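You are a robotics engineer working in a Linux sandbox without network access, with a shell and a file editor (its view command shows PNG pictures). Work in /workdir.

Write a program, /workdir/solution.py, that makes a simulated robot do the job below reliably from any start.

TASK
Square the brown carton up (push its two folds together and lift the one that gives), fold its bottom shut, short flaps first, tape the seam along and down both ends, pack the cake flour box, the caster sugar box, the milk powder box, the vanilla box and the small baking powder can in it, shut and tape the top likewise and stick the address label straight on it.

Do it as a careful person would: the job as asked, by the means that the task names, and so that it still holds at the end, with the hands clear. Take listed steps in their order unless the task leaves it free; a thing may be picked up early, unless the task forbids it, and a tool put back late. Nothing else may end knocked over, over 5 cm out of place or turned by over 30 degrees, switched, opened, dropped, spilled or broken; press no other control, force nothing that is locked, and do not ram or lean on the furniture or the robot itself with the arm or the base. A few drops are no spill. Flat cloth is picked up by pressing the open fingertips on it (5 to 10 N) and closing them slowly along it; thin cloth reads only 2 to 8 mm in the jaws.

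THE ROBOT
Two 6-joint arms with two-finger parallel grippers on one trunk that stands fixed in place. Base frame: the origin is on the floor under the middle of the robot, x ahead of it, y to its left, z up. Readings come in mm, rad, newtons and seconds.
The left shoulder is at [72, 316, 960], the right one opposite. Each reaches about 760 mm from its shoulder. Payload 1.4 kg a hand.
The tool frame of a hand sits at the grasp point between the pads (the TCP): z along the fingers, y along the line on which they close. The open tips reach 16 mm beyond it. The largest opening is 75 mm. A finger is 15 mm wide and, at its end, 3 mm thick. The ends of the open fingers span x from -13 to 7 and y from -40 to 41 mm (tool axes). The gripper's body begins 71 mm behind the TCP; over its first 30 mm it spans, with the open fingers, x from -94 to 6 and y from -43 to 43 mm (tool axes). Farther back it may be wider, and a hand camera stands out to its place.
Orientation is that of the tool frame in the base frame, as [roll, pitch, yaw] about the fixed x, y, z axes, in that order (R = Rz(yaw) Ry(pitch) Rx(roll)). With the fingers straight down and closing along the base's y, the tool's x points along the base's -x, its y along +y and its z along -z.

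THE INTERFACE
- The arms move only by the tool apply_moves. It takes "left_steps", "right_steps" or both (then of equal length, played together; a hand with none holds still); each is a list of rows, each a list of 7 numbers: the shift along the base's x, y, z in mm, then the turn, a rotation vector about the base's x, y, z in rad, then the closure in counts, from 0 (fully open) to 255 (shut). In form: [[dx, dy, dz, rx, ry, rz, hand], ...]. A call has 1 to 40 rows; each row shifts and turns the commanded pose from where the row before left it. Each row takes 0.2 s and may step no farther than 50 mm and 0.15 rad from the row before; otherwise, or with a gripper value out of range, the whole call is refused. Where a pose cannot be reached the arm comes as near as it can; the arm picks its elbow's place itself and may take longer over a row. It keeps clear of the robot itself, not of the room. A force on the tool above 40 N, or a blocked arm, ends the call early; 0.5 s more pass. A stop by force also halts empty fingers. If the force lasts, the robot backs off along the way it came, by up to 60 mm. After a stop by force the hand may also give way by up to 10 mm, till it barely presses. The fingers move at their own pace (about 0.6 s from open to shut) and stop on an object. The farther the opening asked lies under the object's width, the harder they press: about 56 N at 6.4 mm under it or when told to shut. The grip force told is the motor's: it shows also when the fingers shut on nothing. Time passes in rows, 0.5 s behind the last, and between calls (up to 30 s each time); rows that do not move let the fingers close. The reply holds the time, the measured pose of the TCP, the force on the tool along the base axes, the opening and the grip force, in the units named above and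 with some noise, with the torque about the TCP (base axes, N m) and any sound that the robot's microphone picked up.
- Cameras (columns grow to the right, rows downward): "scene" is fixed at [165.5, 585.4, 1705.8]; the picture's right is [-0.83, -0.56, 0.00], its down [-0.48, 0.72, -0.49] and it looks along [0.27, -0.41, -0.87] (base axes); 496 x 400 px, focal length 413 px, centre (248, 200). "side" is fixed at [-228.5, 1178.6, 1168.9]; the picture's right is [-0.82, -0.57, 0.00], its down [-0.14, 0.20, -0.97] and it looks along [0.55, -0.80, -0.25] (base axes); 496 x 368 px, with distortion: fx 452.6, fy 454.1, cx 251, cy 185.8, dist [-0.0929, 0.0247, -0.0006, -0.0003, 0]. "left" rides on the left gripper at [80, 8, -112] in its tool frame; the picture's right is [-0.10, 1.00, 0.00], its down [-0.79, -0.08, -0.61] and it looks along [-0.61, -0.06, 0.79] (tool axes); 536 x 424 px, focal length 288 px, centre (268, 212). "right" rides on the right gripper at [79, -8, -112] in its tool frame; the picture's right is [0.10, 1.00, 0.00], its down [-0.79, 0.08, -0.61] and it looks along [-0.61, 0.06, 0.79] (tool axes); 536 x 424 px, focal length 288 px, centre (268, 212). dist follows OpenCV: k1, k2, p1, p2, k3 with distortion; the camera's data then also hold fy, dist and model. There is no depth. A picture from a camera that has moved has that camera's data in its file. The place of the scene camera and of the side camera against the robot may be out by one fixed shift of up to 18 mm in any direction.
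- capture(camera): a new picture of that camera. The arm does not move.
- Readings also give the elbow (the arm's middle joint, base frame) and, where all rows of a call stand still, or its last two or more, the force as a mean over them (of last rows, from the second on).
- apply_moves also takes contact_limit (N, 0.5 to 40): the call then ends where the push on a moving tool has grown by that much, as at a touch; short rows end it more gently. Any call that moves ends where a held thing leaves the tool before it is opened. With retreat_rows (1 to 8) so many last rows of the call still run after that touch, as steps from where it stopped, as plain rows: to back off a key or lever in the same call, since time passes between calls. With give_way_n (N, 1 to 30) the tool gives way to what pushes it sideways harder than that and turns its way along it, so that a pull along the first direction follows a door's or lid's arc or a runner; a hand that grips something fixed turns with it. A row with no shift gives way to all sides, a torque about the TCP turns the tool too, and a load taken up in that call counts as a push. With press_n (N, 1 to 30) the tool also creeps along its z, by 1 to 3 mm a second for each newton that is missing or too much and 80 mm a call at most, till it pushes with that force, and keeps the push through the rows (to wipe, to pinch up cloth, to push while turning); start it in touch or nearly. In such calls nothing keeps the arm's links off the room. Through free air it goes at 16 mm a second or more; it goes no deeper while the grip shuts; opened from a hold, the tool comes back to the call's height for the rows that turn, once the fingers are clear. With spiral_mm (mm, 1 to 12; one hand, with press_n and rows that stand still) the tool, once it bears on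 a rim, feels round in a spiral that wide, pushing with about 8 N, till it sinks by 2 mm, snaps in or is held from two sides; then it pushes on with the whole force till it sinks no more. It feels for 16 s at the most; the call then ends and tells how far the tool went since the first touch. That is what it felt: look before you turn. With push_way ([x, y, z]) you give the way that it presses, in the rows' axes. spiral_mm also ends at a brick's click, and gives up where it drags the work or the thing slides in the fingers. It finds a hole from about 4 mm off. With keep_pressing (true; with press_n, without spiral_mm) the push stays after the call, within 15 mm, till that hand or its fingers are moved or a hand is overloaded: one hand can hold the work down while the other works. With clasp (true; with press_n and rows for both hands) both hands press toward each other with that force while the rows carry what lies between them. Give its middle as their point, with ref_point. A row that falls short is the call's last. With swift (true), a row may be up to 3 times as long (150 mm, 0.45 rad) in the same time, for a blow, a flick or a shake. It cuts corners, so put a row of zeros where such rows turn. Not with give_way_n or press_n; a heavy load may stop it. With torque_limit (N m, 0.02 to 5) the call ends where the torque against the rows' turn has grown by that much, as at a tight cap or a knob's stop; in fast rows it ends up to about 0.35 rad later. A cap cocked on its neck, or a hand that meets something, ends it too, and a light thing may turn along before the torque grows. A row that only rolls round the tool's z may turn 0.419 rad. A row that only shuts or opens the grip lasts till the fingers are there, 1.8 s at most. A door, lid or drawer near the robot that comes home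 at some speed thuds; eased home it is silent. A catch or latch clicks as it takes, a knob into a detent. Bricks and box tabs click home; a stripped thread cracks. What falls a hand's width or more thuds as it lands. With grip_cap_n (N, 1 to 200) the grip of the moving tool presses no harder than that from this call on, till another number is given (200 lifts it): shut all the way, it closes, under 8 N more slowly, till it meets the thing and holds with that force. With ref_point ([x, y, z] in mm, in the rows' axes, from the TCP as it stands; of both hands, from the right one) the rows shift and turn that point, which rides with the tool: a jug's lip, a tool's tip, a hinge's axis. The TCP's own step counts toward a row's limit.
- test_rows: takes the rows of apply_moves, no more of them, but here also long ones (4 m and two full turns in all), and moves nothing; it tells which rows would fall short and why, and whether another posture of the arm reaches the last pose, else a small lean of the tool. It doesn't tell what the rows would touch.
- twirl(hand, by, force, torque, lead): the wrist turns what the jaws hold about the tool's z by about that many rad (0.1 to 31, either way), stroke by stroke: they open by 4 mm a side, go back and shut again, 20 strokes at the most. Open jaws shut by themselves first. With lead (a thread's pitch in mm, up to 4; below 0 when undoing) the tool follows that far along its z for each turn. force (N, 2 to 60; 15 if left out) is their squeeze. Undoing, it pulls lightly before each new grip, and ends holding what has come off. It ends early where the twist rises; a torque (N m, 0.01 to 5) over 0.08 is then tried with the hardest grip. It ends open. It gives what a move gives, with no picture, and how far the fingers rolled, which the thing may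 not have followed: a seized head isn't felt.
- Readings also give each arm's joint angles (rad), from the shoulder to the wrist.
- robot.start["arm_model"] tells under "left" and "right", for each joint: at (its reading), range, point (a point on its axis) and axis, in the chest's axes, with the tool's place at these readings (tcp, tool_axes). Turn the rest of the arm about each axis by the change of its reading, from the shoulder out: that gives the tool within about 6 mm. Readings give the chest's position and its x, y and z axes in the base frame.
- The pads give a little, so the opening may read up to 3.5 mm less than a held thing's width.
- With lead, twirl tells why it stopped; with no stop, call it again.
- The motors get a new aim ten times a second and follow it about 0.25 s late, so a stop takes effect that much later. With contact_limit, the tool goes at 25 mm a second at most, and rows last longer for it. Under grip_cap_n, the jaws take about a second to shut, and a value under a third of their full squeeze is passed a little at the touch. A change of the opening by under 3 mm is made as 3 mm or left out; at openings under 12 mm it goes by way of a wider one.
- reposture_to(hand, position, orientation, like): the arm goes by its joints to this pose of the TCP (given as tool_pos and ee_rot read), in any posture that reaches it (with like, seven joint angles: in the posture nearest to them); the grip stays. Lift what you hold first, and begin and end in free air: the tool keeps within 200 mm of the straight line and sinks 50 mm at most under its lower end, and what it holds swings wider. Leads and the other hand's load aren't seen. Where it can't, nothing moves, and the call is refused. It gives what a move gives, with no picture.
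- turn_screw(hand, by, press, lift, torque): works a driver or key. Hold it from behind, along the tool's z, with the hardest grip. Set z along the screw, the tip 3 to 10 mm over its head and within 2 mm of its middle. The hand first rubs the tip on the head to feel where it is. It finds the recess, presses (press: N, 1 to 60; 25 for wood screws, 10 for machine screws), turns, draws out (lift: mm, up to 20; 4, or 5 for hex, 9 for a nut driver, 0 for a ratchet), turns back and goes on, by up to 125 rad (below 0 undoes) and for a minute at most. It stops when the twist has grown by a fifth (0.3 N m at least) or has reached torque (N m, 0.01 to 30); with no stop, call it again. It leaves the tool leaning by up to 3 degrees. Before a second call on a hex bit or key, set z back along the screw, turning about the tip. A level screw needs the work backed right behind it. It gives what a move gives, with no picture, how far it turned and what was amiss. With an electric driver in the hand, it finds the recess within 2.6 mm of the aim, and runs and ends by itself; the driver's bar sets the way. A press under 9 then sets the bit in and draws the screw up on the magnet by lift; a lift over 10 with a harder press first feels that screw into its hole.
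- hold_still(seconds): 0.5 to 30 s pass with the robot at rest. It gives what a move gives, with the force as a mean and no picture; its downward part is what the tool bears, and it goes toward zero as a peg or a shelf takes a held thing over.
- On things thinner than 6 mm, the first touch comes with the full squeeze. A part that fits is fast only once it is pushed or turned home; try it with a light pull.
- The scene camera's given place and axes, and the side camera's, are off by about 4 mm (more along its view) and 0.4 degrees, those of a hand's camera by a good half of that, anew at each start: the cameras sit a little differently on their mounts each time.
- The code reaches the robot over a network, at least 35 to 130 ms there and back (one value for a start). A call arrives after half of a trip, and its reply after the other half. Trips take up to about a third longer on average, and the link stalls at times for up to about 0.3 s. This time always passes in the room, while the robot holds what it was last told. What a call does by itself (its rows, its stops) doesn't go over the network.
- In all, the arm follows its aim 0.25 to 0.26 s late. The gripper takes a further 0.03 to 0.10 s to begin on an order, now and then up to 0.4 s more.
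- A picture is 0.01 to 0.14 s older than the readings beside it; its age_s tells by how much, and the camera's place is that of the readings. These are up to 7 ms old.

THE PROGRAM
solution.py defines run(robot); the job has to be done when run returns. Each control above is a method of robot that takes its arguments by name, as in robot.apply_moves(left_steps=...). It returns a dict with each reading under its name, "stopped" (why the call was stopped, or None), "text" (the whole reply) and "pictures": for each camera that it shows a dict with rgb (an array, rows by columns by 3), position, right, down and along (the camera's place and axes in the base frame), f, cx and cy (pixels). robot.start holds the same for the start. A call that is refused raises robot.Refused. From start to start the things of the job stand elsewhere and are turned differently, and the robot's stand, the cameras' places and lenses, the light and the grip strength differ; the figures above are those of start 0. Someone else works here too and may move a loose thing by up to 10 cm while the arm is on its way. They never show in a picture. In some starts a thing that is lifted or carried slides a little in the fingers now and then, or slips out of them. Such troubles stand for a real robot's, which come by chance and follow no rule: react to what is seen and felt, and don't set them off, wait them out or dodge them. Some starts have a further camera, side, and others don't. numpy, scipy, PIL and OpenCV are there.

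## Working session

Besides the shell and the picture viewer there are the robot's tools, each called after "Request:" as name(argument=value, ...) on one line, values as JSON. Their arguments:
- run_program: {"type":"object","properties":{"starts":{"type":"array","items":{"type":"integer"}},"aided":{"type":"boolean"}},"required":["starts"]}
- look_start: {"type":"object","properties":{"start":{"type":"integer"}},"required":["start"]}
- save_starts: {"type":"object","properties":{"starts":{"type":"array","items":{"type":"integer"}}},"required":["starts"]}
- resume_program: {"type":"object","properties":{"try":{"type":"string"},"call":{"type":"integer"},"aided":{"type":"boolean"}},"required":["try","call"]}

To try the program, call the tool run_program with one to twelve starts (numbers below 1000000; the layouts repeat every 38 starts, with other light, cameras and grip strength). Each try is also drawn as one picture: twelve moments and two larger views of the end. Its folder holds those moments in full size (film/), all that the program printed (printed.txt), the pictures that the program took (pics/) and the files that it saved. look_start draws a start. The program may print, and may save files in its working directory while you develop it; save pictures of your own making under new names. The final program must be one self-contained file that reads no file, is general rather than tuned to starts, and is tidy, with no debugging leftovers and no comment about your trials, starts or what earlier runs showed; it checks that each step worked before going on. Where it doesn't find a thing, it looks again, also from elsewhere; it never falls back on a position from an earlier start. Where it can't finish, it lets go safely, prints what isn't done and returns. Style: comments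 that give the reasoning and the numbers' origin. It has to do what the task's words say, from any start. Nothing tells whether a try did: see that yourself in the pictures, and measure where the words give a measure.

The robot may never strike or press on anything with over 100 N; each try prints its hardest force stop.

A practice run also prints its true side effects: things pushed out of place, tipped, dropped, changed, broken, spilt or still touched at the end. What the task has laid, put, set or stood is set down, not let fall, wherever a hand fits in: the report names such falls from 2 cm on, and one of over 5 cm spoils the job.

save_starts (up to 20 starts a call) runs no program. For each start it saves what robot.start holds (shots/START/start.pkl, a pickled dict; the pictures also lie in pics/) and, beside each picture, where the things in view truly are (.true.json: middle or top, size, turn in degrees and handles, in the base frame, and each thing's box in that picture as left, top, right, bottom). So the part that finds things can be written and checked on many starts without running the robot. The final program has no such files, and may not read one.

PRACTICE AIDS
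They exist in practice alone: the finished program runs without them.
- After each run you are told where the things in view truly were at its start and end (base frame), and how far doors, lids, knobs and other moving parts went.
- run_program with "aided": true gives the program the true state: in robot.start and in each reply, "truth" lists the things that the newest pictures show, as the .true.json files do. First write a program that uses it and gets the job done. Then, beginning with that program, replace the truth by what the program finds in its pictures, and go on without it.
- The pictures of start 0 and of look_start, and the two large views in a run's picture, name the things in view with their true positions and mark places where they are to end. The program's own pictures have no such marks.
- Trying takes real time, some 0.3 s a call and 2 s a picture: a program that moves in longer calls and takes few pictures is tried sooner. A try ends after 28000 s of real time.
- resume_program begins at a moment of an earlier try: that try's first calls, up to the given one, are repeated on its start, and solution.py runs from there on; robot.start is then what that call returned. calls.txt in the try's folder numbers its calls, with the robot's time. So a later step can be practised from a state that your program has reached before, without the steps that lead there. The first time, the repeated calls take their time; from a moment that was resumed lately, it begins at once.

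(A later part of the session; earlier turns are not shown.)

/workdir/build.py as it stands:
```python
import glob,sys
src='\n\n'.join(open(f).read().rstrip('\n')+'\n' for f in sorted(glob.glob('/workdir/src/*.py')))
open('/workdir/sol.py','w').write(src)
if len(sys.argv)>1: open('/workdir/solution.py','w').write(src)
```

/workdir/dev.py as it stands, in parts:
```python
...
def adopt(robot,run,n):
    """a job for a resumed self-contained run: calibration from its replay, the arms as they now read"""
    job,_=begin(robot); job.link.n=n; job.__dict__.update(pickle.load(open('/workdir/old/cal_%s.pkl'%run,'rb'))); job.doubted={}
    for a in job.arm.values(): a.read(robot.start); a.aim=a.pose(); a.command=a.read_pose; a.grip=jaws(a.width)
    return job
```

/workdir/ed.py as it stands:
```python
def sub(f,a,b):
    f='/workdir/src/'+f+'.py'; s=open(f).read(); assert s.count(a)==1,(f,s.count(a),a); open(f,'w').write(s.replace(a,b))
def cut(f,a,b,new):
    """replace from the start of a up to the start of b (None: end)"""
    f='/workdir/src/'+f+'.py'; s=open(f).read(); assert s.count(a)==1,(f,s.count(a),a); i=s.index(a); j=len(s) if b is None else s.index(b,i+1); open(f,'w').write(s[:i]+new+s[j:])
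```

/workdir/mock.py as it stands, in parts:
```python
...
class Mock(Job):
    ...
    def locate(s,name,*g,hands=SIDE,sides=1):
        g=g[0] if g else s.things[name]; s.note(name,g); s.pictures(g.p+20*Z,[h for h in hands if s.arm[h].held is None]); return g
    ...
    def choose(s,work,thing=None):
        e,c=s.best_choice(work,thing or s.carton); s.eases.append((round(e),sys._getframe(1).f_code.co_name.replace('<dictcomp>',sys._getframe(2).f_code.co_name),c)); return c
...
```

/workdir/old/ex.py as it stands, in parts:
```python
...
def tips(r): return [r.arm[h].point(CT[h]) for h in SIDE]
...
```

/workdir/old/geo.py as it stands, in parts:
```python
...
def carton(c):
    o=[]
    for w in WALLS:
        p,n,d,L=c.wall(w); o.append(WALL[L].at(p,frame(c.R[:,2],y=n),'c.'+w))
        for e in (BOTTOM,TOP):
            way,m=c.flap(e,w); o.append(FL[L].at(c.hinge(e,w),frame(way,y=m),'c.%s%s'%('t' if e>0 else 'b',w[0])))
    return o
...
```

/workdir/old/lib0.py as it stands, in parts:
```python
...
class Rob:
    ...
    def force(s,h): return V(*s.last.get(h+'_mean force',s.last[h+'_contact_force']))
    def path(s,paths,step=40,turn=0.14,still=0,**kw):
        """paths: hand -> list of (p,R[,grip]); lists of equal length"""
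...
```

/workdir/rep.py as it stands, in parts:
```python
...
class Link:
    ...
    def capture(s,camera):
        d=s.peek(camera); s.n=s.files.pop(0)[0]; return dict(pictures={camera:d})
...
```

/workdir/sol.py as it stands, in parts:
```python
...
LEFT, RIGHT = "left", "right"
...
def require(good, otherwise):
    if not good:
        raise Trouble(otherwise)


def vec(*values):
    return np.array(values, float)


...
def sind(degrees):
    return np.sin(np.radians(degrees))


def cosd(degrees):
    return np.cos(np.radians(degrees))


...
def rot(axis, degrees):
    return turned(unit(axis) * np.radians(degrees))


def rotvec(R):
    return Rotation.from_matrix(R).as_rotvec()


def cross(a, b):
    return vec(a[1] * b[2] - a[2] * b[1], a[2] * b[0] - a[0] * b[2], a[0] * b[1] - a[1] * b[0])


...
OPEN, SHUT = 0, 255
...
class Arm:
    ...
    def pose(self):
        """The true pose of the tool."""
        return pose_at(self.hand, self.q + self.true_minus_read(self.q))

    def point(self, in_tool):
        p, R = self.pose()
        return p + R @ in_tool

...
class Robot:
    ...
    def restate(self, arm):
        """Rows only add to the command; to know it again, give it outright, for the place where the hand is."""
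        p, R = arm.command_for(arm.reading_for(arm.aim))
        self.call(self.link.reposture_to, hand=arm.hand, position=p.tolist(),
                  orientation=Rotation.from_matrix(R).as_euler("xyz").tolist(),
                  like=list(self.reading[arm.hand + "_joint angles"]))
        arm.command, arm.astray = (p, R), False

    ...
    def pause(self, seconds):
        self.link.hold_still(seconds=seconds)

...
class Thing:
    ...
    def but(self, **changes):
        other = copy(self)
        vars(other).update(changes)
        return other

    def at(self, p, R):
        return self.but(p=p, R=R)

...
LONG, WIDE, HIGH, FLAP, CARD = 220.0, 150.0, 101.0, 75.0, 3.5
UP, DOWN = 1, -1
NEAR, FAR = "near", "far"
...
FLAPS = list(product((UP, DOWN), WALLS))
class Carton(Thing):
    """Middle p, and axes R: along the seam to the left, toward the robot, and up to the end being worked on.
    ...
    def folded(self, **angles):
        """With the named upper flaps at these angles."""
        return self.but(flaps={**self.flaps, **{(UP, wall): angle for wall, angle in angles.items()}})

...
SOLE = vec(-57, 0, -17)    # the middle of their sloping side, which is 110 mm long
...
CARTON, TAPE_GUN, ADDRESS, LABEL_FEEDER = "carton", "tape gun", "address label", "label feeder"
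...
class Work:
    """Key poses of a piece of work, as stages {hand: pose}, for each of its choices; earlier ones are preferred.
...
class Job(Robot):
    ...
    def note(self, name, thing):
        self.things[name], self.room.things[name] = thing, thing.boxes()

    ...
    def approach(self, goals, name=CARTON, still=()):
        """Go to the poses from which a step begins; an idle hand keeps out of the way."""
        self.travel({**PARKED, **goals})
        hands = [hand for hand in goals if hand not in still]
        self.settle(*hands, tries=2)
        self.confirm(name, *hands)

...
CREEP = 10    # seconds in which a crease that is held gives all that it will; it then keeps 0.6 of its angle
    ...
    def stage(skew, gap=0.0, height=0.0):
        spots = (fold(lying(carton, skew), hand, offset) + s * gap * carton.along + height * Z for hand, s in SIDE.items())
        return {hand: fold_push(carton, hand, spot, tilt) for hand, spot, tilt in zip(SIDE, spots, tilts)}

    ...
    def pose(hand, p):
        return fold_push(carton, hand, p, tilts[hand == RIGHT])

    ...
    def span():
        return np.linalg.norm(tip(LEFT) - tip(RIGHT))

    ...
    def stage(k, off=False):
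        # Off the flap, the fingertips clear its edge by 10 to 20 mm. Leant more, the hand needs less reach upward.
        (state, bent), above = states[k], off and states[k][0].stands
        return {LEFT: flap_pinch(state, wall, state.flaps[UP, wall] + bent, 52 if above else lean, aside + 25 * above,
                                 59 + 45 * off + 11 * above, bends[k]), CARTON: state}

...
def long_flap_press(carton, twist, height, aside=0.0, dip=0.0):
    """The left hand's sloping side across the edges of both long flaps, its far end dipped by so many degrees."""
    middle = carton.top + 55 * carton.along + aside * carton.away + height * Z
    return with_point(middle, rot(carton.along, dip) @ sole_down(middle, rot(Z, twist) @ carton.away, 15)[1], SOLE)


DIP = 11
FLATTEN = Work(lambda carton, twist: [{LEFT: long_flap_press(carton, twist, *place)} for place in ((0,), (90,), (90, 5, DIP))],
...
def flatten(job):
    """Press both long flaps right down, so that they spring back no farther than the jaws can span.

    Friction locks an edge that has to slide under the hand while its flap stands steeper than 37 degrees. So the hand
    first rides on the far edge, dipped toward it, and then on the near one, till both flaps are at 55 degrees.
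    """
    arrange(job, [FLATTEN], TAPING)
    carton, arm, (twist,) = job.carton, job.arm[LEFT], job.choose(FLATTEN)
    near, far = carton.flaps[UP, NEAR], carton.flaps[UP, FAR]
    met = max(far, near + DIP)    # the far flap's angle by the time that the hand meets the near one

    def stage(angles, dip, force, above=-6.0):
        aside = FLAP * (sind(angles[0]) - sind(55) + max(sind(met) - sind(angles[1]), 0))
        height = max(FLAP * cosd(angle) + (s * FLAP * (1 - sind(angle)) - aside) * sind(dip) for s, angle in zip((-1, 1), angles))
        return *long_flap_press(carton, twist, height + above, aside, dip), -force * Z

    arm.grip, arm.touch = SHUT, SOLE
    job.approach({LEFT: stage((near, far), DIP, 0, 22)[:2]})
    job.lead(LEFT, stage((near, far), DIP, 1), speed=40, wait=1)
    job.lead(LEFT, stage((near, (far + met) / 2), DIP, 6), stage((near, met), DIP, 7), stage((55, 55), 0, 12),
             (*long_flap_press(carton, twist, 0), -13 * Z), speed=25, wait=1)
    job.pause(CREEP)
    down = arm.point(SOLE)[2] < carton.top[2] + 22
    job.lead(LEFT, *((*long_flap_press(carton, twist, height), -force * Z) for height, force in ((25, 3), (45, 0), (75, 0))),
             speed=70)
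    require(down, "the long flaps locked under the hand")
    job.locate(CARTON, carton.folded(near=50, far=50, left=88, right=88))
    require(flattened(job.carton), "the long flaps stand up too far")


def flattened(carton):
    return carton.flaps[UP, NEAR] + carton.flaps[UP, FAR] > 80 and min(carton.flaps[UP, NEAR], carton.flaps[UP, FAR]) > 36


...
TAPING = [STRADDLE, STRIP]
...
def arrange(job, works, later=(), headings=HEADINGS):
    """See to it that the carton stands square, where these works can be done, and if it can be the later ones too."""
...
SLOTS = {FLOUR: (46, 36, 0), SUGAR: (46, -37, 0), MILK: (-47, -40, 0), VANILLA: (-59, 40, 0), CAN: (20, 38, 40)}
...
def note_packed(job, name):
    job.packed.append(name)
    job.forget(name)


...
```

Request:
resume_program(try="088_start210", call=680, aided=true)

```text
start 210: the program ran to its end; ended at 1441 s after 22 calls; force stops 0; side effects: none; picture: runs/091_start210/film.png
truly, at the start (base frame, mm): brown carton middle [415.0, 173.0, 742.0], turned -100.0 degrees; cake flour box middle [505.0, 425.0, 764.0], turned -90.0 degrees; brown carton inside top [371.0, 180.0, 818.0], turned -100.0 degrees; caster sugar box middle [420.0, 425.0, 761.0], turned -90.0 degrees; milk powder box middle [343.0, 470.0, 759.0], turned -90.0 degrees; vanilla box middle [275.0, 465.0, 758.0], turned -90.0 degrees; small baking powder can middle [310.0, 367.0, 764.0], turned -90.0 degrees; address label middle [320.0, -359.0, 823.0], turned -90.0 degrees; brown carton back bottom flap middle [303.0, 40.0, 751.0], turned to 0.0 degrees (shut 90.0, open 0.0); white goods tray middle [395.0, 425.0, 746.0], turned -90.0 degrees; brown carton back wall middle [390.0, 25.0, 751.0], turned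 to 178.0 degrees (shut 90.0, open 0.0); brown carton front bottom flap middle [328.0, 188.0, 742.0], turned to 0.0 degrees (shut 90.0, open 0.0); brown carton left bottom flap middle [337.0, 222.0, 748.0], turned to 0.0 degrees (shut 90.0, open 0.0); brown carton back top flap middle [478.0, 11.0, 751.0], turned to 0.0 degrees (shut 90.0, open 0.0); brown carton left wall middle [421.0, 208.0, 748.0], turned to 2.0 degrees (shut 90.0, open 0.0); red tape gun middle [409.0, -212.0, 777.0], turned 0.0 degrees
truly, at the end (base frame, mm): brown carton middle [352.0, 91.0, 792.0], turned 106.0 degrees; cake flour box middle [451.0, 165.0, 768.0], turned -76.0 degrees; brown carton inside top [426.0, 112.0, 748.0], turned 106.0 degrees; caster sugar box middle [382.0, 153.0, 765.0], turned -76.0 degrees; milk powder box middle [404.0, 61.0, 762.0], turned 105.0 degrees; vanilla box middle [482.0, 64.0, 761.0], turned 103.0 degrees; small baking powder can middle [455.0, 135.0, 805.0], turned -85.0 degrees; address label middle [320.0, -359.0, 823.0], turned -90.0 degrees; brown carton front top flap middle [373.0, 97.0, 874.0], turned to 35.5 degrees (shut 90.0, open 0.0); brown carton right top flap middle [406.0, 184.0, 843.0], turned to 84.8 degrees (shut 90.0, open 0.0); brown carton right wall middle [395.0, 221.0, 792.0], turned to 89.5 degrees (shut 90.0, open 0.0); brown carton back top flap middle [486.0, 130.0, 878.0], turned to 22.0 degrees (shut 90.0, open 0.0); brown carton left top flap middle [445.0, 42.0, 842.0], turned to 86.0 degrees (shut 90.0, open 0.0); brown carton left wall middle [456.0, 5.0, 792.0], turned to 89.5 degrees (shut 90.0, open 0.0); brown carton front bottom flap middle [389.0, 102.0, 742.0], turned to 90.0 degrees (shut 90.0, open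 0.0); white goods tray middle [395.0, 425.0, 746.0], turned -90.0 degrees
truly, parts that move: brown carton back bottom flap turns from 90 (shut) to 0 (open) degrees: 0 at the start, -17.4 to 90.4 on the way, 90 at the end; brown carton back wall turns from 90 (shut) to 0 (open) degrees: 178 at the start, 45 to 178 on the way, 90.5 at the end; brown carton front bottom flap turns from 90 (shut) to 0 (open) degrees: 0 at the start, -0.6 to 90.3 on the way, 90 at the end; brown carton left bottom flap turns from 90 (shut) to 0 (open) degrees: 0 at the start, 0 to 145 on the way, 89.7 at the end; brown carton back top flap turns from 90 (shut) to 0 (open) degrees: 0 at the start, -17.7 to 43.8 on the way, 22 at the end; brown carton left wall turns from 90 (shut) to 0 (open) degrees: 2 at the start, 2 to 135 on the way, 89.5 at the end; brown carton left top flap turns from 90 (shut) to 0 (open) degrees: 0 at the start, -58.8 to 124.8 on the way, 86 at the end; brown carton front top flap turns from 90 (shut) to 0 (open) degrees: 0 at the start, -20.8 to 64.6 on the way, 35.5 at the end
```

```bash
cd /workdir && cat runs/091_start210/log.txt runs/091_start210/moves.txt | cut -c1-170
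```

```text
#686 run:8 carton (420,122,792) az108 sk90 86,87,37,18 m0.52/2v 1s d(-5,9,-0) r(0,1,2.1) sk-0 2,1,2,-0 BAD
   c 690 flatten:17 [50.] d(-5,9,-0) r(0,1,2.1) sk-0 2,1,2,-0 
FAILED the long flaps locked under the hand
#702 run:11 carton (420,121,791) az108 sk90 85,86,37,21 m0.55/4v 6s d(-6,9,-2) r(-0,1,2.2) sk-0 -0,-0,1,-1
683 run:8  l[ 268  147 1014] e[1 0 1] r[0 0 0] F[ 2 -1  2] w0.0 r[ 343  -13 1012] e[ 0 -1 -1] r[0 0 0] F[3 3 2] w0.0
687 flatten:17  l[413 181 940] e[-4  2 -6] r[0 1 1] F[-2  1  0] w0.0 r[ 338 -475  976] e[ 0 -3  0] r[-1  1  0] F[ 4 -1  2] w0.0
691 flatten:18  l[415 178 919] e[-2 -1  0] r[ 1  0 -1] F[0 0 2] w0.0
692 flatten:19  l[422 178 882] e[19  4 36] r[ 5 -8  2] F[-8  2 26] w0.0
694 flatten:23  l[407 173 927] e[ 3 -1  6] r[ 2 -1 -1] F[ 0  1 -2] w0.0
695 run:11  l[ 303  137 1070] e[ 1 -2  3] r[ 0 -1 -2] F[ 0  1 -2] w0.0 r[ 343  -11 1015] e[-1  1  0] r[0 0 0] F[-4 -2 -3] w0.0
699 run:11  l[ 298  246 1125] e[3 1 2] r[0 0 2] F[ 0 -2 -2] w0.0 r[ 240   12 1071] e[0 0 1] r[ 0 -1  1] F[3 2 3] w0.0
```

View /workdir/runs/091_start210/film.png

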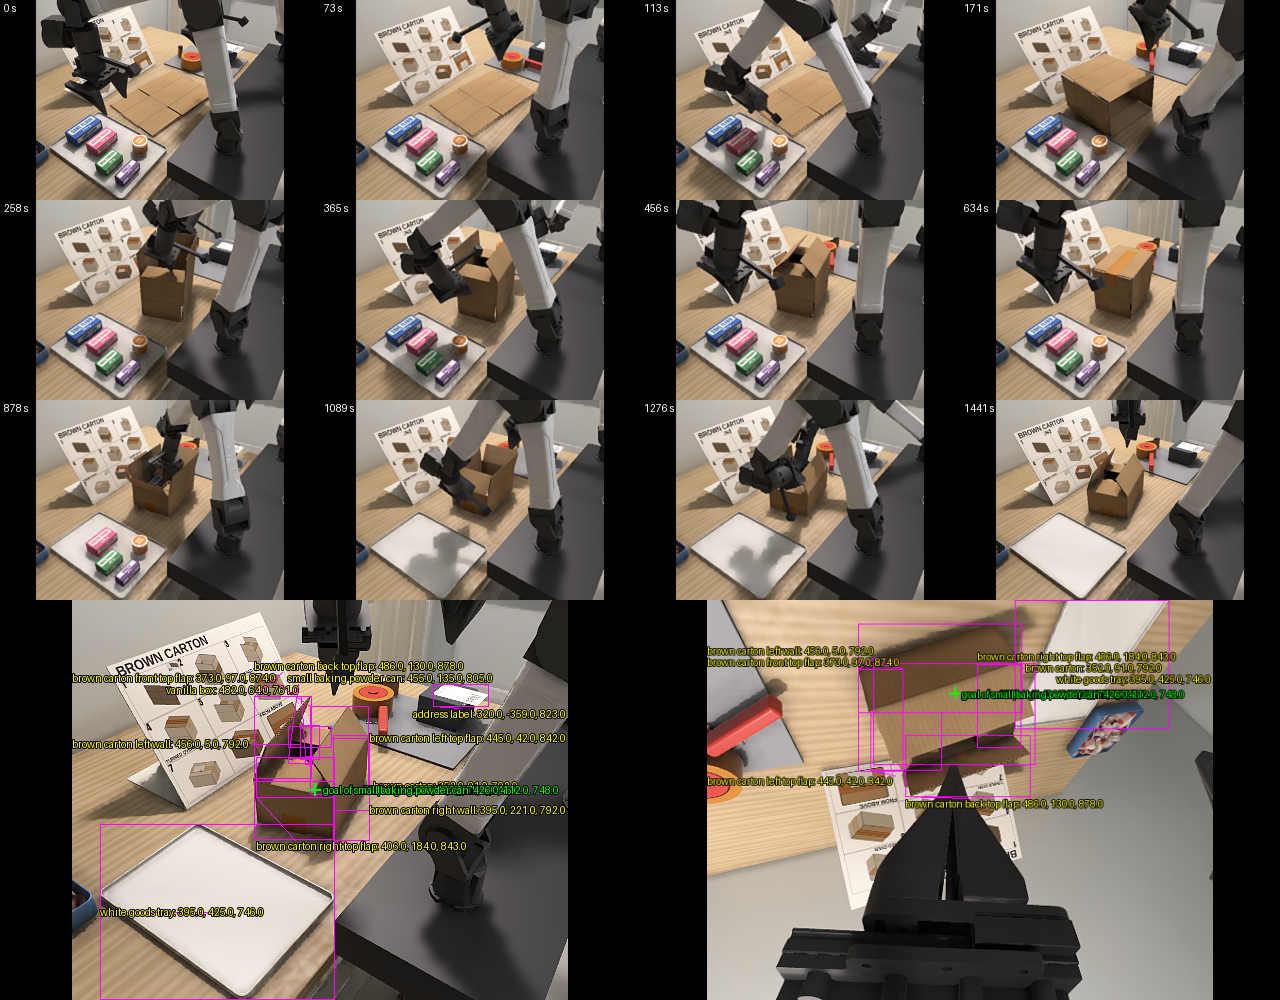

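```bash
cd /workdir && cat > t210.py <<'E'
import sys; sys.path.insert(0,'/workdir')
from dev import *
def setup(robot):
    job=adopt(robot,'088_start210',680)
    for n in SLOTS: note_packed(job,n)
    g=job.things[TAPE_GUN]; job.gun_home=g; job.gun_rest=g.at(vec(506,-249,779),rot(Z,-58)); job.note(TAPE_GUN,job.gun_rest)
    a=vec(cosd(108),sind(108),0)
    c=Carton(vec(420,122,792),np.column_stack([a,-cross(a,Z),Z])); c=c.but(taped=(DOWN,),flaps={k:90.*(k[0]==DOWN) for k in FLAPS}).folded(left=86,right=87,near=37,far=18)
    job.note(CARTON,c)
    for a in job.arm.values(): job.restate(a)
    return job
def tell(job,what=''):
    job.link.capture(camera='scene'); T=job.link.last; a=job.arm[LEFT]; c=job.carton; B=np.column_stack([c.along,c.away,Z]); p,R=a.pose()
    g=lambda n:T.get('brown carton %s top flap'%n,{}).get('now')
    print(what,'near',g('front'),'far',g('back'),'c',T.get('brown carton',{}).get('centre'),'at',(a.point(a.touch)-c.top)@B,'e',(a.point(a.touch)-a.aim[0]-a.aim[1]@a.touch)@B,'r',np.degrees(rotvec(R@a.aim[1].T))@B,'F',a.force@B)
def stepwise(job):
    lead0=job.lead
    def lead(hand,*w,**k):
        for p in w: lead0(hand,p,**{**k,'wait':1}); tell(job)
    job.lead=lead
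E
cat > solution.py <<'E'
import sys; sys.path.insert(0,'/workdir')
from t210 import *
def run(robot):
    job=setup(robot); stepwise(job)
    try: flatten(job)
    except Trouble as t: print('FAILED',t)
E
python3 -c "import solution"
```

```text
(no output)
```

Request:
resume_program(try="088_start210", call=680, aided=true)

```text
start 210: the program ran to its end; ended at 1433 s after 23 calls; force stops 0; side effects: none; picture: runs/092_start210/film.png
truly, at the start (base frame, mm): brown carton middle [415.0, 173.0, 742.0], turned -100.0 degrees; cake flour box middle [505.0, 425.0, 764.0], turned -90.0 degrees; brown carton inside top [371.0, 180.0, 818.0], turned -100.0 degrees; caster sugar box middle [420.0, 425.0, 761.0], turned -90.0 degrees; milk powder box middle [343.0, 470.0, 759.0], turned -90.0 degrees; vanilla box middle [275.0, 465.0, 758.0], turned -90.0 degrees; small baking powder can middle [310.0, 367.0, 764.0], turned -90.0 degrees; address label middle [320.0, -359.0, 823.0], turned -90.0 degrees; brown carton back bottom flap middle [303.0, 40.0, 751.0], turned to 0.0 degrees (shut 90.0, open 0.0); white goods tray middle [395.0, 425.0, 746.0], turned -90.0 degrees; brown carton back wall middle [390.0, 25.0, 751.0], turned to 178.0 degrees (shut 90.0, open 0.0); brown carton front bottom flap middle [328.0, 188.0, 742.0], turned to 0.0 degrees (shut 90.0, open 0.0); brown carton left bottom flap middle [337.0, 222.0, 748.0], turned to 0.0 degrees (shut 90.0, open 0.0); brown carton back top flap middle [478.0, 11.0, 751.0], turned to 0.0 degrees (shut 90.0, open 0.0); brown carton left wall middle [421.0, 208.0, 748.0], turned to 2.0 degrees (shut 90.0, open 0.0); red tape gun middle [409.0, -212.0, 777.0], turned 0.0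 degrees
truly, at the end (base frame, mm): brown carton middle [353.0, 94.0, 792.0], turned 105.0 degrees; vanilla box middle [483.0, 65.0, 761.0], turned 103.0 degrees; small baking powder can middle [457.0, 136.0, 805.0], turned -86.0 degrees; address label middle [320.0, -359.0, 823.0], turned -90.0 degrees; brown carton back top flap middle [485.0, 130.0, 877.0], turned to 26.6 degrees (shut 90.0, open 0.0); brown carton right top flap middle [409.0, 186.0, 843.0], turned to 84.8 degrees (shut 90.0, open 0.0); brown carton front top flap middle [375.0, 100.0, 874.0], turned to 35.5 degrees (shut 90.0, open 0.0); brown carton right wall middle [399.0, 223.0, 792.0], turned to 89.5 degrees (shut 90.0, open 0.0); brown carton back wall middle [501.0, 135.0, 792.0], turned to 90.5 degrees (shut 90.0, open 0.0); brown carton left top flap middle [446.0, 43.0, 842.0], turned to 85.9 degrees (shut 90.0, open 0.0); label feeder middle [346.0, -359.0, 785.0], turned -90.0 degrees; brown carton left wall middle [456.0, 6.0, 792.0], turned to 89.5 degrees (shut 90.0, open 0.0); brown carton left bottom flap middle [446.0, 43.0, 745.0], turned to 89.7 degrees (shut 90.0, open 0.0); carton leaflet middle [705.0, 85.0, 873.0], turned -90.0 degrees; white goods tray middle [395.0, 425.0, 746.0], turned -90.0 degrees; tape board middle [405.0, -287.0, 744.0], turned -90.0 degrees
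truly, parts that move: brown carton back bottom flap turns from 90 (shut) to 0 (open) degrees: 0 at the start, 0 to 0 on the way, 0 at the end; brown carton back wall turns from 90 (shut) to 0 (open) degrees: 178 at the start, 90.5 to 178 on the way, 90.5 at the end; brown carton front bottom flap turns from 90 (shut) to 0 (open) degrees: 0 at the start, 0 to 0 on the way, 0 at the end; brown carton left bottom flap turns from 90 (shut) to 0 (open) degrees: 0 at the start, 0 to 89.7 on the way, 89.7 at the end; brown carton back top flap turns from 90 (shut) to 0 (open) degrees: 0 at the start, 0 to 48.3 on the way, 26.6 at the end; brown carton left wall turns from 90 (shut) to 0 (open) degrees: 2 at the start, 2 to 89.5 on the way, 89.5 at the end; brown carton front top flap turns from 90 (shut) to 0 (open) degrees: 34.6 at the start, 34.6 to 57.1 on the way, 35.5 at the end; brown carton left top flap turns from 90 (shut) to 0 (open) degrees: 85.8 at the start, 85.8 to 87.8 on the way, 85.9 at the end
```

```bash
cd /workdir && cat runs/092_start210/log.txt | cut -c1-190; ls runs/092_start210/pics | tail -20
```

```text
   c 686 flatten:17 [53.] d(-6,10,-0) r(0,0,2.2) sk-0 1,1,2,-1 
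 near 34.6 far 18.8 c [352.0, 91.0, 792.0] at [58.2 15.  70.3] e [ 3.2 -1.2 -1.8] r [ 0.4  1.  -0.4] F [-0.4  0.6  2.2]
 near 34.6 far 28.2 c [352.0, 91.0, 792.0] at [56.4  0.4 63.1] e [ 1.4  1.8 -0.6] r [-0.4  1.4 -0.9] F [-2.9  2.4  4.8]
 near 34.6 far 42.5 c [352.0, 91.0, 792.0] at [ 56.  -15.9  52.2] e [1.  0.4 0.9] r [-0.5  1.2 -0.9] F [-1.2  1.1  4.9]
 near 40.4 far 43.2 c [353.0, 94.0, 793.0] at [58.6 -9.3 40.7] e [ 3.6 -9.3  3.6] r [ 0.5  4.3 -2.1] F [-0.  -8.9 19.2]
 near 57.1 far 48.2 c [363.0, 96.0, 817.0] at [54.9 14.1 30.8] e [-0.1 14.1 30.8] r [-8.3  3.2  0.9] F [ 1.9 -8.7 25.7]
 near 44.8 far 36.9 c [356.0, 95.0, 801.0] at [58.1  8.9 44.9] e [ 3.1  8.9 19.9] r [-5.5  2.9 -0.1] F [ 2.4 -4.2  6.9]
 near 36.2 far 30.0 c [353.0, 94.0, 792.0] at [56.9  4.5 51.7] e [1.9 4.5 6.7] r [-2.5  2.5 -0.8] F [ 1.2  0.5 -1.5]
 near 35.5 far 26.6 c [353.0, 94.0, 792.0] at [55.6  1.7 76.8] e [0.6 1.7 1.8] r [-1.1  2.1 -1.4] F [ 0.8 -0.2 -2.2]
FAILED the long flaps locked under the hand
736_right.json
736_right.png
742_left.json
742_left.png
744_scene.json
744_scene.png
746_scene.json
746_scene.png
748_scene.json
748_scene.png
750_scene.json
750_scene.png
752_scene.json
752_scene.png
755_scene.json
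755_scene.png
757_scene.json
757_scene.png
759_scene.json
759_scene.png
```

```bash
cd /workdir && python3 - <<'E'
import cv2,numpy as np
ims=[cv2.resize(cv2.imread(f'runs/092_start210/pics/{n}_scene.png')[40:260,150:370],None,fx=2.4,fy=2.4,interpolation=cv2.INTER_CUBIC) for n in (744,748,750,752)]
cv2.imwrite('v/a.png',np.vstack([np.hstack(ims[:2]),np.hstack(ims[2:])]))
E
sed -n '/^def arm_balls/,/^def [a-z_]*(/p;/^FINGER\|^HAND_BALLS/,+8p' src/a_base.py src/b_room.py | head -60
```

```text
FINGER = np.vstack([rod((x0, y0, 16), (x1, y1, -58), 0, 8) for y0, y1 in ((0, 0), (3, 25))
                    for x0, x1 in zip(np.linspace(-13, 7, 5), np.linspace(-107, 7, 5))])
HAND_BODY = np.vstack([rod((x, -33, -75), (x, 33, -75), 12, 5) for x in np.linspace(-88, -6, 5)]
                      + [rod((-44, 0, -110), (-44, 0, -170), 30, 3), rod((-83, 0, -98), (-83, 0, -98), 18, 1),
                         rod((0, 0, -122), (55, 0, -122), 8, 4), rod((82, -8, -123), (82, 8, -123), 21, 2)])


def arm_balls(hand, q, width, held=None):
def arm_balls(hand, q, width, held=None):
    """The arm from the elbow on, with what it holds (balls in tool axes)."""
    """The arm from the elbow on, with what it holds (balls in tool axes)."""
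    p, R, points, axes = chain(hand, q)
    finger, normal = FINGER + [0, width / 2, 0, 0], -SIDE[hand] * axes[4]
    on_tool = [finger, finger * [1, -1, 1, 1], HAND_BODY] + ([] if held is None else [held])
    knuckle = points[3] - 40 * normal
    return np.vstack([carried(np.vstack(on_tool), p, R), rod(points[4] - 70 * normal, points[4] - 40 * normal, 32, 2),
                      rod(knuckle - 14 * axes[3], knuckle + 14 * axes[3], 35, 2), rod(points[2], points[3], 30, 8)])


class Room:
    """The things round the arms, each a list of boxes under its name."""

    def __init__(self):
        # The robot's beam is taken 8 mm larger all round, as the robot keeps its arms that far from it.
        square = np.eye(3)
        self.things = {"table": [Box((700, 0, TABLE - 50), square, (1060, 1800, 100))],
                       "robot": [Box((34, 0, 830), square, (284, 856, 82)), Box((0, 0, 1300), square, (70, 70, 900))]}

    def boxes(self, but=()):
        return [box for name, boxes in self.things.items() if name not in but for box in boxes]

    def clearance(self, balls, others=None, but=()):
        least = gaps(balls, self.boxes(but)).min()
        if others is not None:
            least = min(least, apartness(balls, others))
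        return least

    def route(self, arm, goal, others):
        """Postures that take an arm to a goal, with as wide a margin as can be had."""
        for margin, leeway in ((24, 2), (12, 5), (5, 10)):
            way = self.way_with(margin, leeway, arm, goal, others)
            if way:
                return way
        raise Trouble(f"the {arm.hand} arm finds no free way to {np.round(goal[0])}")

    def way_with(self, margin, leeway, arm, goal, others):
        """Near an end that has less than the margin, what it has less the leeway will do.

        The shortest way over a net of postures is tried, and where it fails that link is struck out.
        """
        hand, width = arm.hand, max(arm.width, 75 * (1 - arm.grip / 255))

        def free(q):
            return self.clearance(arm_balls(hand, q, width, arm.held), others)

        ends = [joints_for(hand, *pose[:2])[0] for pose in (arm.aim, goal)]
        allowed = [(pose, free(q)) for pose, q in zip((arm.aim, goal), ends)]

        def fine(q):
            here = pose_at(hand, q)
```

View /workdir/v/a.png

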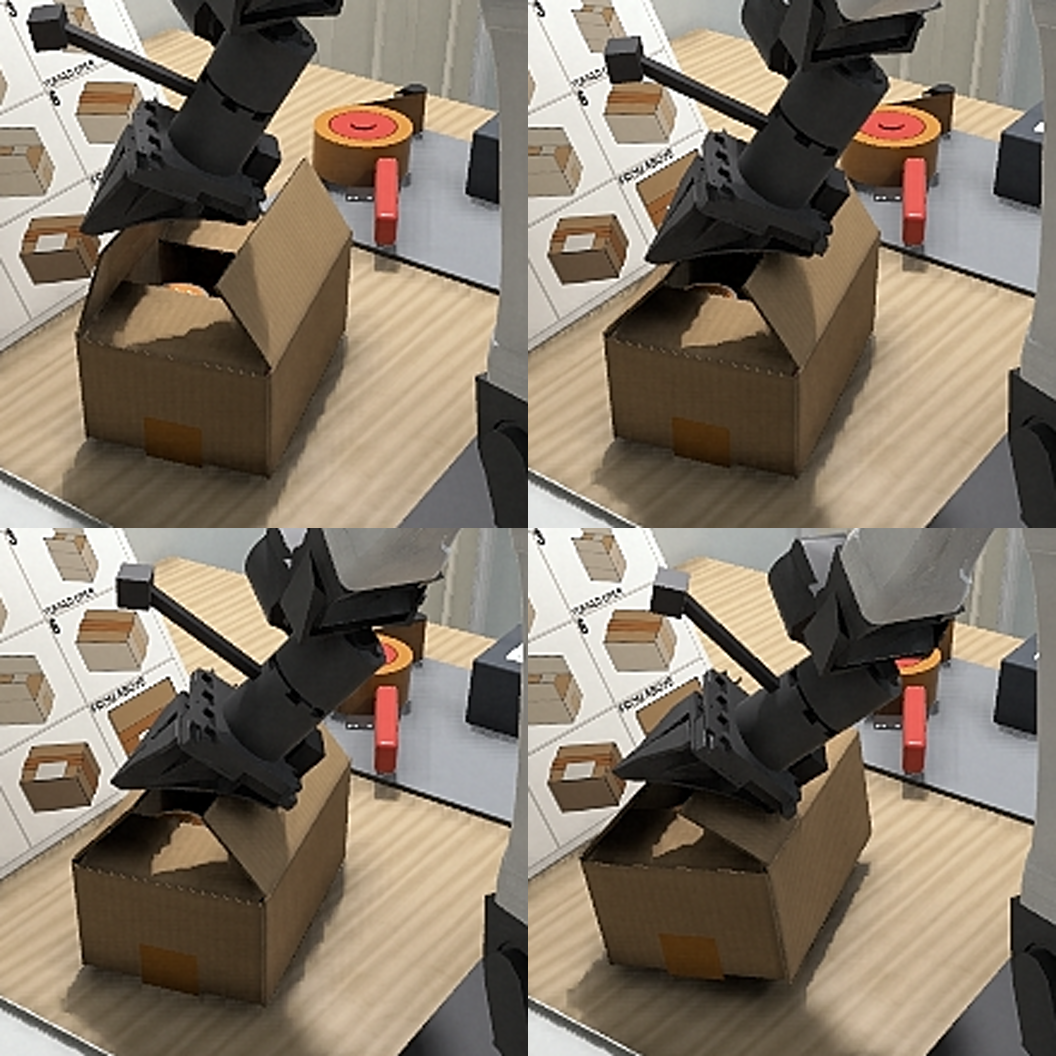

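```bash
cd /workdir && cat > /tmp/e1.py <<'E'
from ed import *
sub('i_shut','DIP = 11','DIP, MET = 22, 56    # so dipped, the hand meets the near flap when the far one is at this angle')
sub('i_shut','''    met = max(far, near + DIP)    # the far flap's angle by the time that the hand meets the near one
''','')
sub('i_shut','above=-6.0','above=-10.0')
sub('i_shut','sind(55) + max(sind(met)','sind(62) + max(sind(MET)')
sub('i_shut','* sind(dip) for','* dip / 55 for')
sub('i_shut','''stage((near, (far + met) / 2), DIP, 6), stage((near, met), DIP, 7), stage((55, 55), 0, 12),''',
'''stage((near, (far + MET) / 2), DIP, 5), stage((near, MET), DIP, 5), stage((62, 66), 15, 10),''')
E
python3 - < /tmp/e1.py; python3 build.py
```

```text
(no output)
```

Request:
resume_program(try="088_start210", call=680, aided=true)

```text
start 210: the program ran to its end; ended at 1439 s after 27 calls; force stops 0; side effects: none; picture: runs/093_start210/film.png
truly, at the start (base frame, mm): brown carton middle [415.0, 173.0, 742.0], turned -100.0 degrees; cake flour box middle [505.0, 425.0, 764.0], turned -90.0 degrees; brown carton inside top [371.0, 180.0, 818.0], turned -100.0 degrees; caster sugar box middle [420.0, 425.0, 761.0], turned -90.0 degrees; milk powder box middle [343.0, 470.0, 759.0], turned -90.0 degrees; vanilla box middle [275.0, 465.0, 758.0], turned -90.0 degrees; small baking powder can middle [310.0, 367.0, 764.0], turned -90.0 degrees; address label middle [320.0, -359.0, 823.0], turned -90.0 degrees; brown carton back bottom flap middle [303.0, 40.0, 751.0], turned to 0.0 degrees (shut 90.0, open 0.0); white goods tray middle [395.0, 425.0, 746.0], turned -90.0 degrees; brown carton back wall middle [390.0, 25.0, 751.0], turned to 178.0 degrees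 (shut 90.0, open 0.0); brown carton front bottom flap middle [328.0, 188.0, 742.0], turned to 0.0 degrees (shut 90.0, open 0.0); brown carton left bottom flap middle [337.0, 222.0, 748.0], turned to 0.0 degrees (shut 90.0, open 0.0); brown carton back top flap middle [478.0, 11.0, 751.0], turned to 0.0 degrees (shut 90.0, open 0.0); brown carton left wall middle [421.0, 208.0, 748.0], turned to 2.0 degrees (shut 90.0, open 0.0); red tape gun middle [409.0, -212.0, 777.0], turned 0.0 degrees
truly, at the end (base frame, mm): brown carton middle [352.0, 91.0, 792.0], turned 106.0 degrees; small baking powder can middle [455.0, 135.0, 805.0], turned -85.0 degrees; address label middle [320.0, -359.0, 823.0], turned -90.0 degrees; brown carton front top flap middle [378.0, 99.0, 869.0], turned to 46.4 degrees (shut 90.0, open 0.0); brown carton left top flap middle [445.0, 42.0, 841.0], turned to 87.0 degrees (shut 90.0, open 0.0); brown carton right top flap middle [406.0, 184.0, 841.0], turned to 86.9 degrees (shut 90.0, open 0.0); brown carton back top flap middle [473.0, 127.0, 870.0], turned to 44.8 degrees (shut 90.0, open 0.0); brown carton left wall middle [456.0, 5.0, 792.0], turned to 89.5 degrees (shut 90.0, open 0.0); brown carton right wall middle [395.0, 220.0, 792.0], turned to 89.5 degrees (shut 90.0, open 0.0); brown carton back wall middle [499.0, 134.0, 792.0], turned to 90.5 degrees (shut 90.0, open 0.0); tape board middle [405.0, -287.0, 744.0], turned -90.0 degrees; red tape gun middle [501.0, -260.0, 777.0], turned -60.0 degrees; label feeder middle [346.0, -359.0, 785.0], turned -90.0 degrees; white goods tray middle [395.0, 425.0, 746.0], turned -90.0 degrees; carton leaflet middle [705.0, 85.0, 873.0], turned -90.0 degrees
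truly, parts that move: brown carton back bottom flap turns from 90 (shut) to 0 (open) degrees: 0 at the start, 0 to 0 on the way, 0 at the end; brown carton back wall turns from 90 (shut) to 0 (open) degrees: 178 at the start, 90.5 to 178 on the way, 90.5 at the end; brown carton front bottom flap turns from 90 (shut) to 0 (open) degrees: 0 at the start, 0 to 0 on the way, 0 at the end; brown carton left bottom flap turns from 90 (shut) to 0 (open) degrees: 0 at the start, 0 to 89.7 on the way, 89.7 at the end; brown carton back top flap turns from 90 (shut) to 0 (open) degrees: 0 at the start, 0 to 77.8 on the way, 44.8 at the end; brown carton left wall turns from 90 (shut) to 0 (open) degrees: 2 at the start, 2 to 89.5 on the way, 89.5 at the end; brown carton front top flap turns from 90 (shut) to 0 (open) degrees: 34.6 at the start, 34.6 to 80.4 on the way, 46.4 at the end; brown carton left top flap turns from 90 (shut) to 0 (open) degrees: 85.8 at the start, 85.8 to 89.1 on the way, 87 at the end
```

```bash
cd /workdir && cat runs/093_start210/log.txt | cut -c1-190
```

```text
   c 686 flatten:16 [54.] d(-6,10,-0) r(0,0,2.2) sk-0 1,1,2,-1 
 near 34.6 far 18.9 c [352.0, 91.0, 792.0] at [57.2 15.2 73.9] e [ 2.2 -2.7 -1. ] r [ 0.2  0.9 -0.8] F [-0.3  0.3  2.7]
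 near 34.6 far 29.2 c [352.0, 91.0, 792.0] at [55.4  2.2 67.1] e [0.4 6.3 3.7] r [-2.4  0.6 -0.7] F [-1.2  2.1  5.4]
 near 34.6 far 49.5 c [352.0, 91.0, 792.0] at [ 55.8 -18.9  50.9] e [0.8 2.2 4.5] r [-1.7  1.3 -0.9] F [-2.2  0.9  6. ]
 near 54.8 far 61.2 c [352.0, 91.0, 792.0] at [57.3 -0.9 23.8] e [ 2.3 -0.9  1. ] r [-0.1  1.  -1.3] F [-1.3 -0.5 11.4]
 near 79.6 far 77.7 c [352.0, 91.0, 792.0] at [54.2 -1.3  0.1] e [-0.8 -1.3  0.1] r [ 1.1  0.4 -1. ] F [-0.5  2.6 15.4]
 near 60.6 far 61.6 c [352.0, 91.0, 792.0] at [57.8 -2.1 22.8] e [ 2.8 -2.1 -2.2] r [ 0.4  0.9 -0.9] F [ 0.6  0.8 -1. ]
 near 46.4 far 44.8 c [352.0, 91.0, 792.0] at [53.7  0.5 46.3] e [-1.3  0.5  1.3] r [-0.3  0.8 -1. ] F [-0.3  1.4 -3.1]
 near 46.4 far 44.8 c [352.0, 91.0, 792.0] at [54.5  0.2 74.9] e [-0.5  0.2 -0.1] r [-0.2  0.9 -0.9] F [ 1.2  0.3 -2.2]
#707 flatten:25 carton (420,122,793) az108 sk90 88,87,42,48 m0.53/2v 1s d(-6,9,1) r(0,1,2.5) sk-0 1,0,-4,3 BAD
```

```bash
cd /workdir && cat > /tmp/e1.py <<'E'
from ed import *
cut('i_shut','DIP, MET = 22','def flattened(','''DIP, MET = 22, 56    # dipped so far, the hand meets the near flap when the far one is at this angle
FLATTEN = Work(lambda carton, twist: [{LEFT: long_flap_press(carton, twist, *place)}
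                                      for place in ((100, 12, DIP), (46, -20, DIP), (0,), (75,))], (15, 5, 25))


def flatten(job):
    """Press both long flaps right down, so that they spring back no farther than the jaws can span.

    Under a level hand the edges of steep flaps stick, and the carton slides or tips. So the hand is dipped and follows the
    far edge's arc; then it follows the near edge's, while the far one slides down its slope.
    """
    arrange(job, [FLATTEN], TAPING)
    carton, arm, (twist,) = job.carton, job.arm[LEFT], job.choose(FLATTEN)
    near, far = carton.flaps[UP, NEAR], carton.flaps[UP, FAR]

    def stage(angles, dip, force, above=0.0):
        aside, slope = FLAP * (sind(angles[0]) - sind(62) + max(sind(MET) - sind(angles[1]), 0)), sind(dip) / cosd(dip)
        height = max(FLAP * cosd(angle) + slope * (s * FLAP * (1 - sind(angle)) - aside) for s, angle in zip((-1, 1), angles))
        # The sloping side is hollow by 10 mm.
        return *long_flap_press(carton, twist, height - 10 + above, aside, dip), -force * Z

    arm.grip, arm.touch = SHUT, SOLE
    job.approach({LEFT: stage((near, far), DIP, 0, 28)[:2]})
    job.lead(LEFT, stage((near, far), DIP, 1), speed=40, wait=1)
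    job.lead(LEFT, stage((near, (far + MET) / 2), DIP, 5), stage((near, MET), DIP, 5), stage((62, 66), 15, 10),
             (*long_flap_press(carton, twist, 0), -13 * Z), speed=25, wait=1)
    job.pause(CREEP)
    short = arm.point(SOLE)[2] - carton.top[2]
    job.lead(LEFT, *((*long_flap_press(carton, twist, height), -force * Z) for height, force in ((25, 3), (45, 0), (75, 0))),
             speed=70)
    require(short < 20, "the long flaps stuck under the hand")
    job.locate(CARTON, carton.folded(near=50, far=50, left=88, right=88))
    require(flattened(job.carton), "the long flaps stand up too far")


''')
E
python3 - < /tmp/e1.py; python3 build.py; python3 lint.py; cat mall.sh; export OPENBLAS_NUM_THREADS=1; cp -r mock_out /tmp/mock_old 2>/dev/null; ls *.out *.log 2>/dev/null | head; sed -n 1,80p mock.py
```

```text
unused []
unused members set()
unused in refined {'others', 'views'}
3098 lines; over 130: 0
cd /workdir; export OPENBLAS_NUM_THREADS=1; python3 build.py; rm -f v/m0.txt v/m1.txt
python3 mock.py "list(${1:-range(38)})[::2]" > v/m0.txt 2>&1 &
python3 mock.py "list(${1:-range(38)})[1::2]" > v/m1.txt 2>&1; wait; cat v/m0.txt v/m1.txt | sort -n
# dry run on a layout: the arms go exactly where they are aimed and things are where they are expected
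import sys,time,traceback,pickle
from lay import *
import sol
class Link:
    def __init__(s,n): s.start=pickle.load(open(f'/workdir/shots/{n}/start.pkl','rb')); s.t=0; s.n=0
    def hold_still(s,seconds): s.t+=seconds
VERB=len(sys.argv)>2 and sys.argv[2]=='v'
class Mock(Job):
    def send(s,rows,**k):
        for h in rows:
            a=s.arm[h]; a.grip=rows[h][-1][2]; a.command=rows[h][-1][:2]; a.q=a.reading_for(a.aim); a.read_pose=pose_at(h,a.q); a.width=75*(1-a.grip/255)
            if a.held is not None and h==LEFT: a.width=s.w
        s.heard='rip'
        s.link.t+=.2*len(rows[h])+.6; s.link.n+=1
    def settle(s,*a,**k): pass
    def look(s,h): s.pics+=1; return Link.__new__(Link)
    def confirm(s,n,*h): s.pics+=len(h)
    def locate(s,name,*g,hands=SIDE,sides=1):
        g=g[0] if g else s.things[name]; s.note(name,g); s.pictures(g.p+20*Z,[h for h in hands if s.arm[h].held is None]); return g
    def best_place(s,*a):
        s.np=getattr(s,'np',0)+1; return Job.best_place(s,*a)
    def choose(s,work,thing=None):
        e,c=s.best_choice(work,thing or s.carton); s.eases.append((round(e),sys._getframe(1).f_code.co_name.replace('<dictcomp>',sys._getframe(2).f_code.co_name),c)); return c
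    def follow(s,paths,*a,**k):
        for i in range(len(next(iter(paths.values())))):
            B={h:(arm.balls(joints_for(h,*paths[h][i][:2])[0]) if h in paths else arm.balls()) for h,arm in s.arm.items()}
            f=sys._getframe(1)
            while f.f_code.co_name in('lead','lead_both','shift','travel','approach','pictures','locate'): f=f.f_back
            w={'l|r':apartness(B[LEFT],B[RIGHT])-20}
            for h in paths:
                for n,b in s.room.things.items():
                    if n not in(CARTON,'table') and n not in GOODS and not(n in(TAPE_GUN,'board') and 'gun' in f.f_code.co_name) and not(n in(ADDRESS,LABEL_FEEDER) and 'label' in f.f_code.co_name) and not(n=='tray' and f.f_code.co_name=='pack'): w[h[0]+'|'+n]=gaps(B[h],b).min()
            for n,v in w.items():
                if v<2: key=f.f_code.co_name+':'+n; s.near[key]=min(s.near.get(key,9),round(v))
        return Job.follow(s,paths,*a,**k)
    def attempt(s,what,step,*a,**k): return step()
sol.require=lambda g,t:None if g or not any(w in str(t) for w in('cannot get','no place','no room')) else (_ for _ in ()).throw(Trouble(t))
sol.measure_hold=lambda job:None
sol.measure_label=lambda job:(job.pictures(job.arm[RIGHT].point(job.hold[0]),[LEFT],0,330),job.hold)[1]
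sol.found=lambda t,*a:(t,1.)
sol.fitted=lambda t,s,v,*a:(t,v)
sol.tape_on=lambda v,p,*a:np.full(len(p),sys._getframe(1).f_code.co_name!='find_rolled')
way0=sol.way_in
def _way(job,name):
    r=way0(job,name); lean,pitch,offset=r[:3]; panels=job.carton.boxes()
    boxes=[Box(p.p+38*p.R[:,1],p.R,p.size+76*Y) for p in panels[:4]+panels[8:]]+[b for k in job.packed for b in slot(job.carton,k).boxes()]
    poses=lowering(job.carton,name,lean,(pitch,offset),(0,25,50,80,110,185))
    gap=min(gaps(arm_balls(LEFT,joints_for(LEFT,*p)[0],size_of(name)[1]+6),boxes).min() for p in poses[:-1]); reach=min(job.arm[LEFT].room(p) for p in poses)
    pick=best_picking(job,name,(pitch,offset),{CARTON:job.carton})[0]
    if VERB or gap<0 or reach<.04 or pick<3 or r[-1]: job.near['%s%s g%.0f r%.0f p'%(name.split()[-2],tuple(int(x) for x in r),gap,100*reach)]=pick
    return r
sol.way_in=_way
slide0=sol.slide_carton
def _slide(job,goal): job.near['SLIDE@%s'%sys._getframe(2).f_code.co_name]=np.linalg.norm(goal.p-job.carton.p); slide0(job,goal)
sol.slide_carton=_slide
def dry(n,upto=99):
    j=Mock(Link(n)); j.pics=0; j.w=40; j.eases=[]; j.near={}; th=layout(n); j.table_edge=th.pop('edge').p[0]; t0=time.time()
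    for k,t in th.items(): j.note({'gun':TAPE_GUN,'label':ADDRESS,'feeder':LABEL_FEEDER}.get(k,k),t)
    for h in SIDE: j.arm[h].aim=survey_pose(h,*SURVEY[-1])
    out=['from %.0f,%.0f,%.0f'%(*j.carton.p[:2],azimuth(j.carton.along))]
    for name,step in STEPS[1:upto]:
        t=time.time()
        try: step(j)
        except Trouble as e: out.append('FAIL %s: %s @%s'%(step.__name__,e,[f.name for f in traceback.extract_tb(sys.exc_info()[2]) if f.name not in('<lambda>','attempt','dry')][1:])); break
        c=j.carton; s='%.0f,%.0f,%.0f'%(*c.p[:2],azimuth(c.along))
        if VERB: print(step.__name__,s,'%.0fs'%(time.time()-t),j.link.n,j.link.t)
        if step.__name__ in('erect_carton','stand_carton','set_upright','shut_top','stick_label'): out.append(s)
    print(n,'e%.0f'%j.table_edge,*out,'| low',*['%s%s=%d'%(f,'' if not VERB else c,e) for e,f,c in j.eases if e<6 or VERB],'| near',*['%s=%d'%k for k in j.near.items()],'| %.0fs'%(time.time()-t0),*([j.link.n,j.link.t,j.pics] if VERB else []),flush=True)
    return j
if __name__=='__main__':
    for n in eval(sys.argv[1]): dry(n,int(os.environ.get('UPTO',99)))
```

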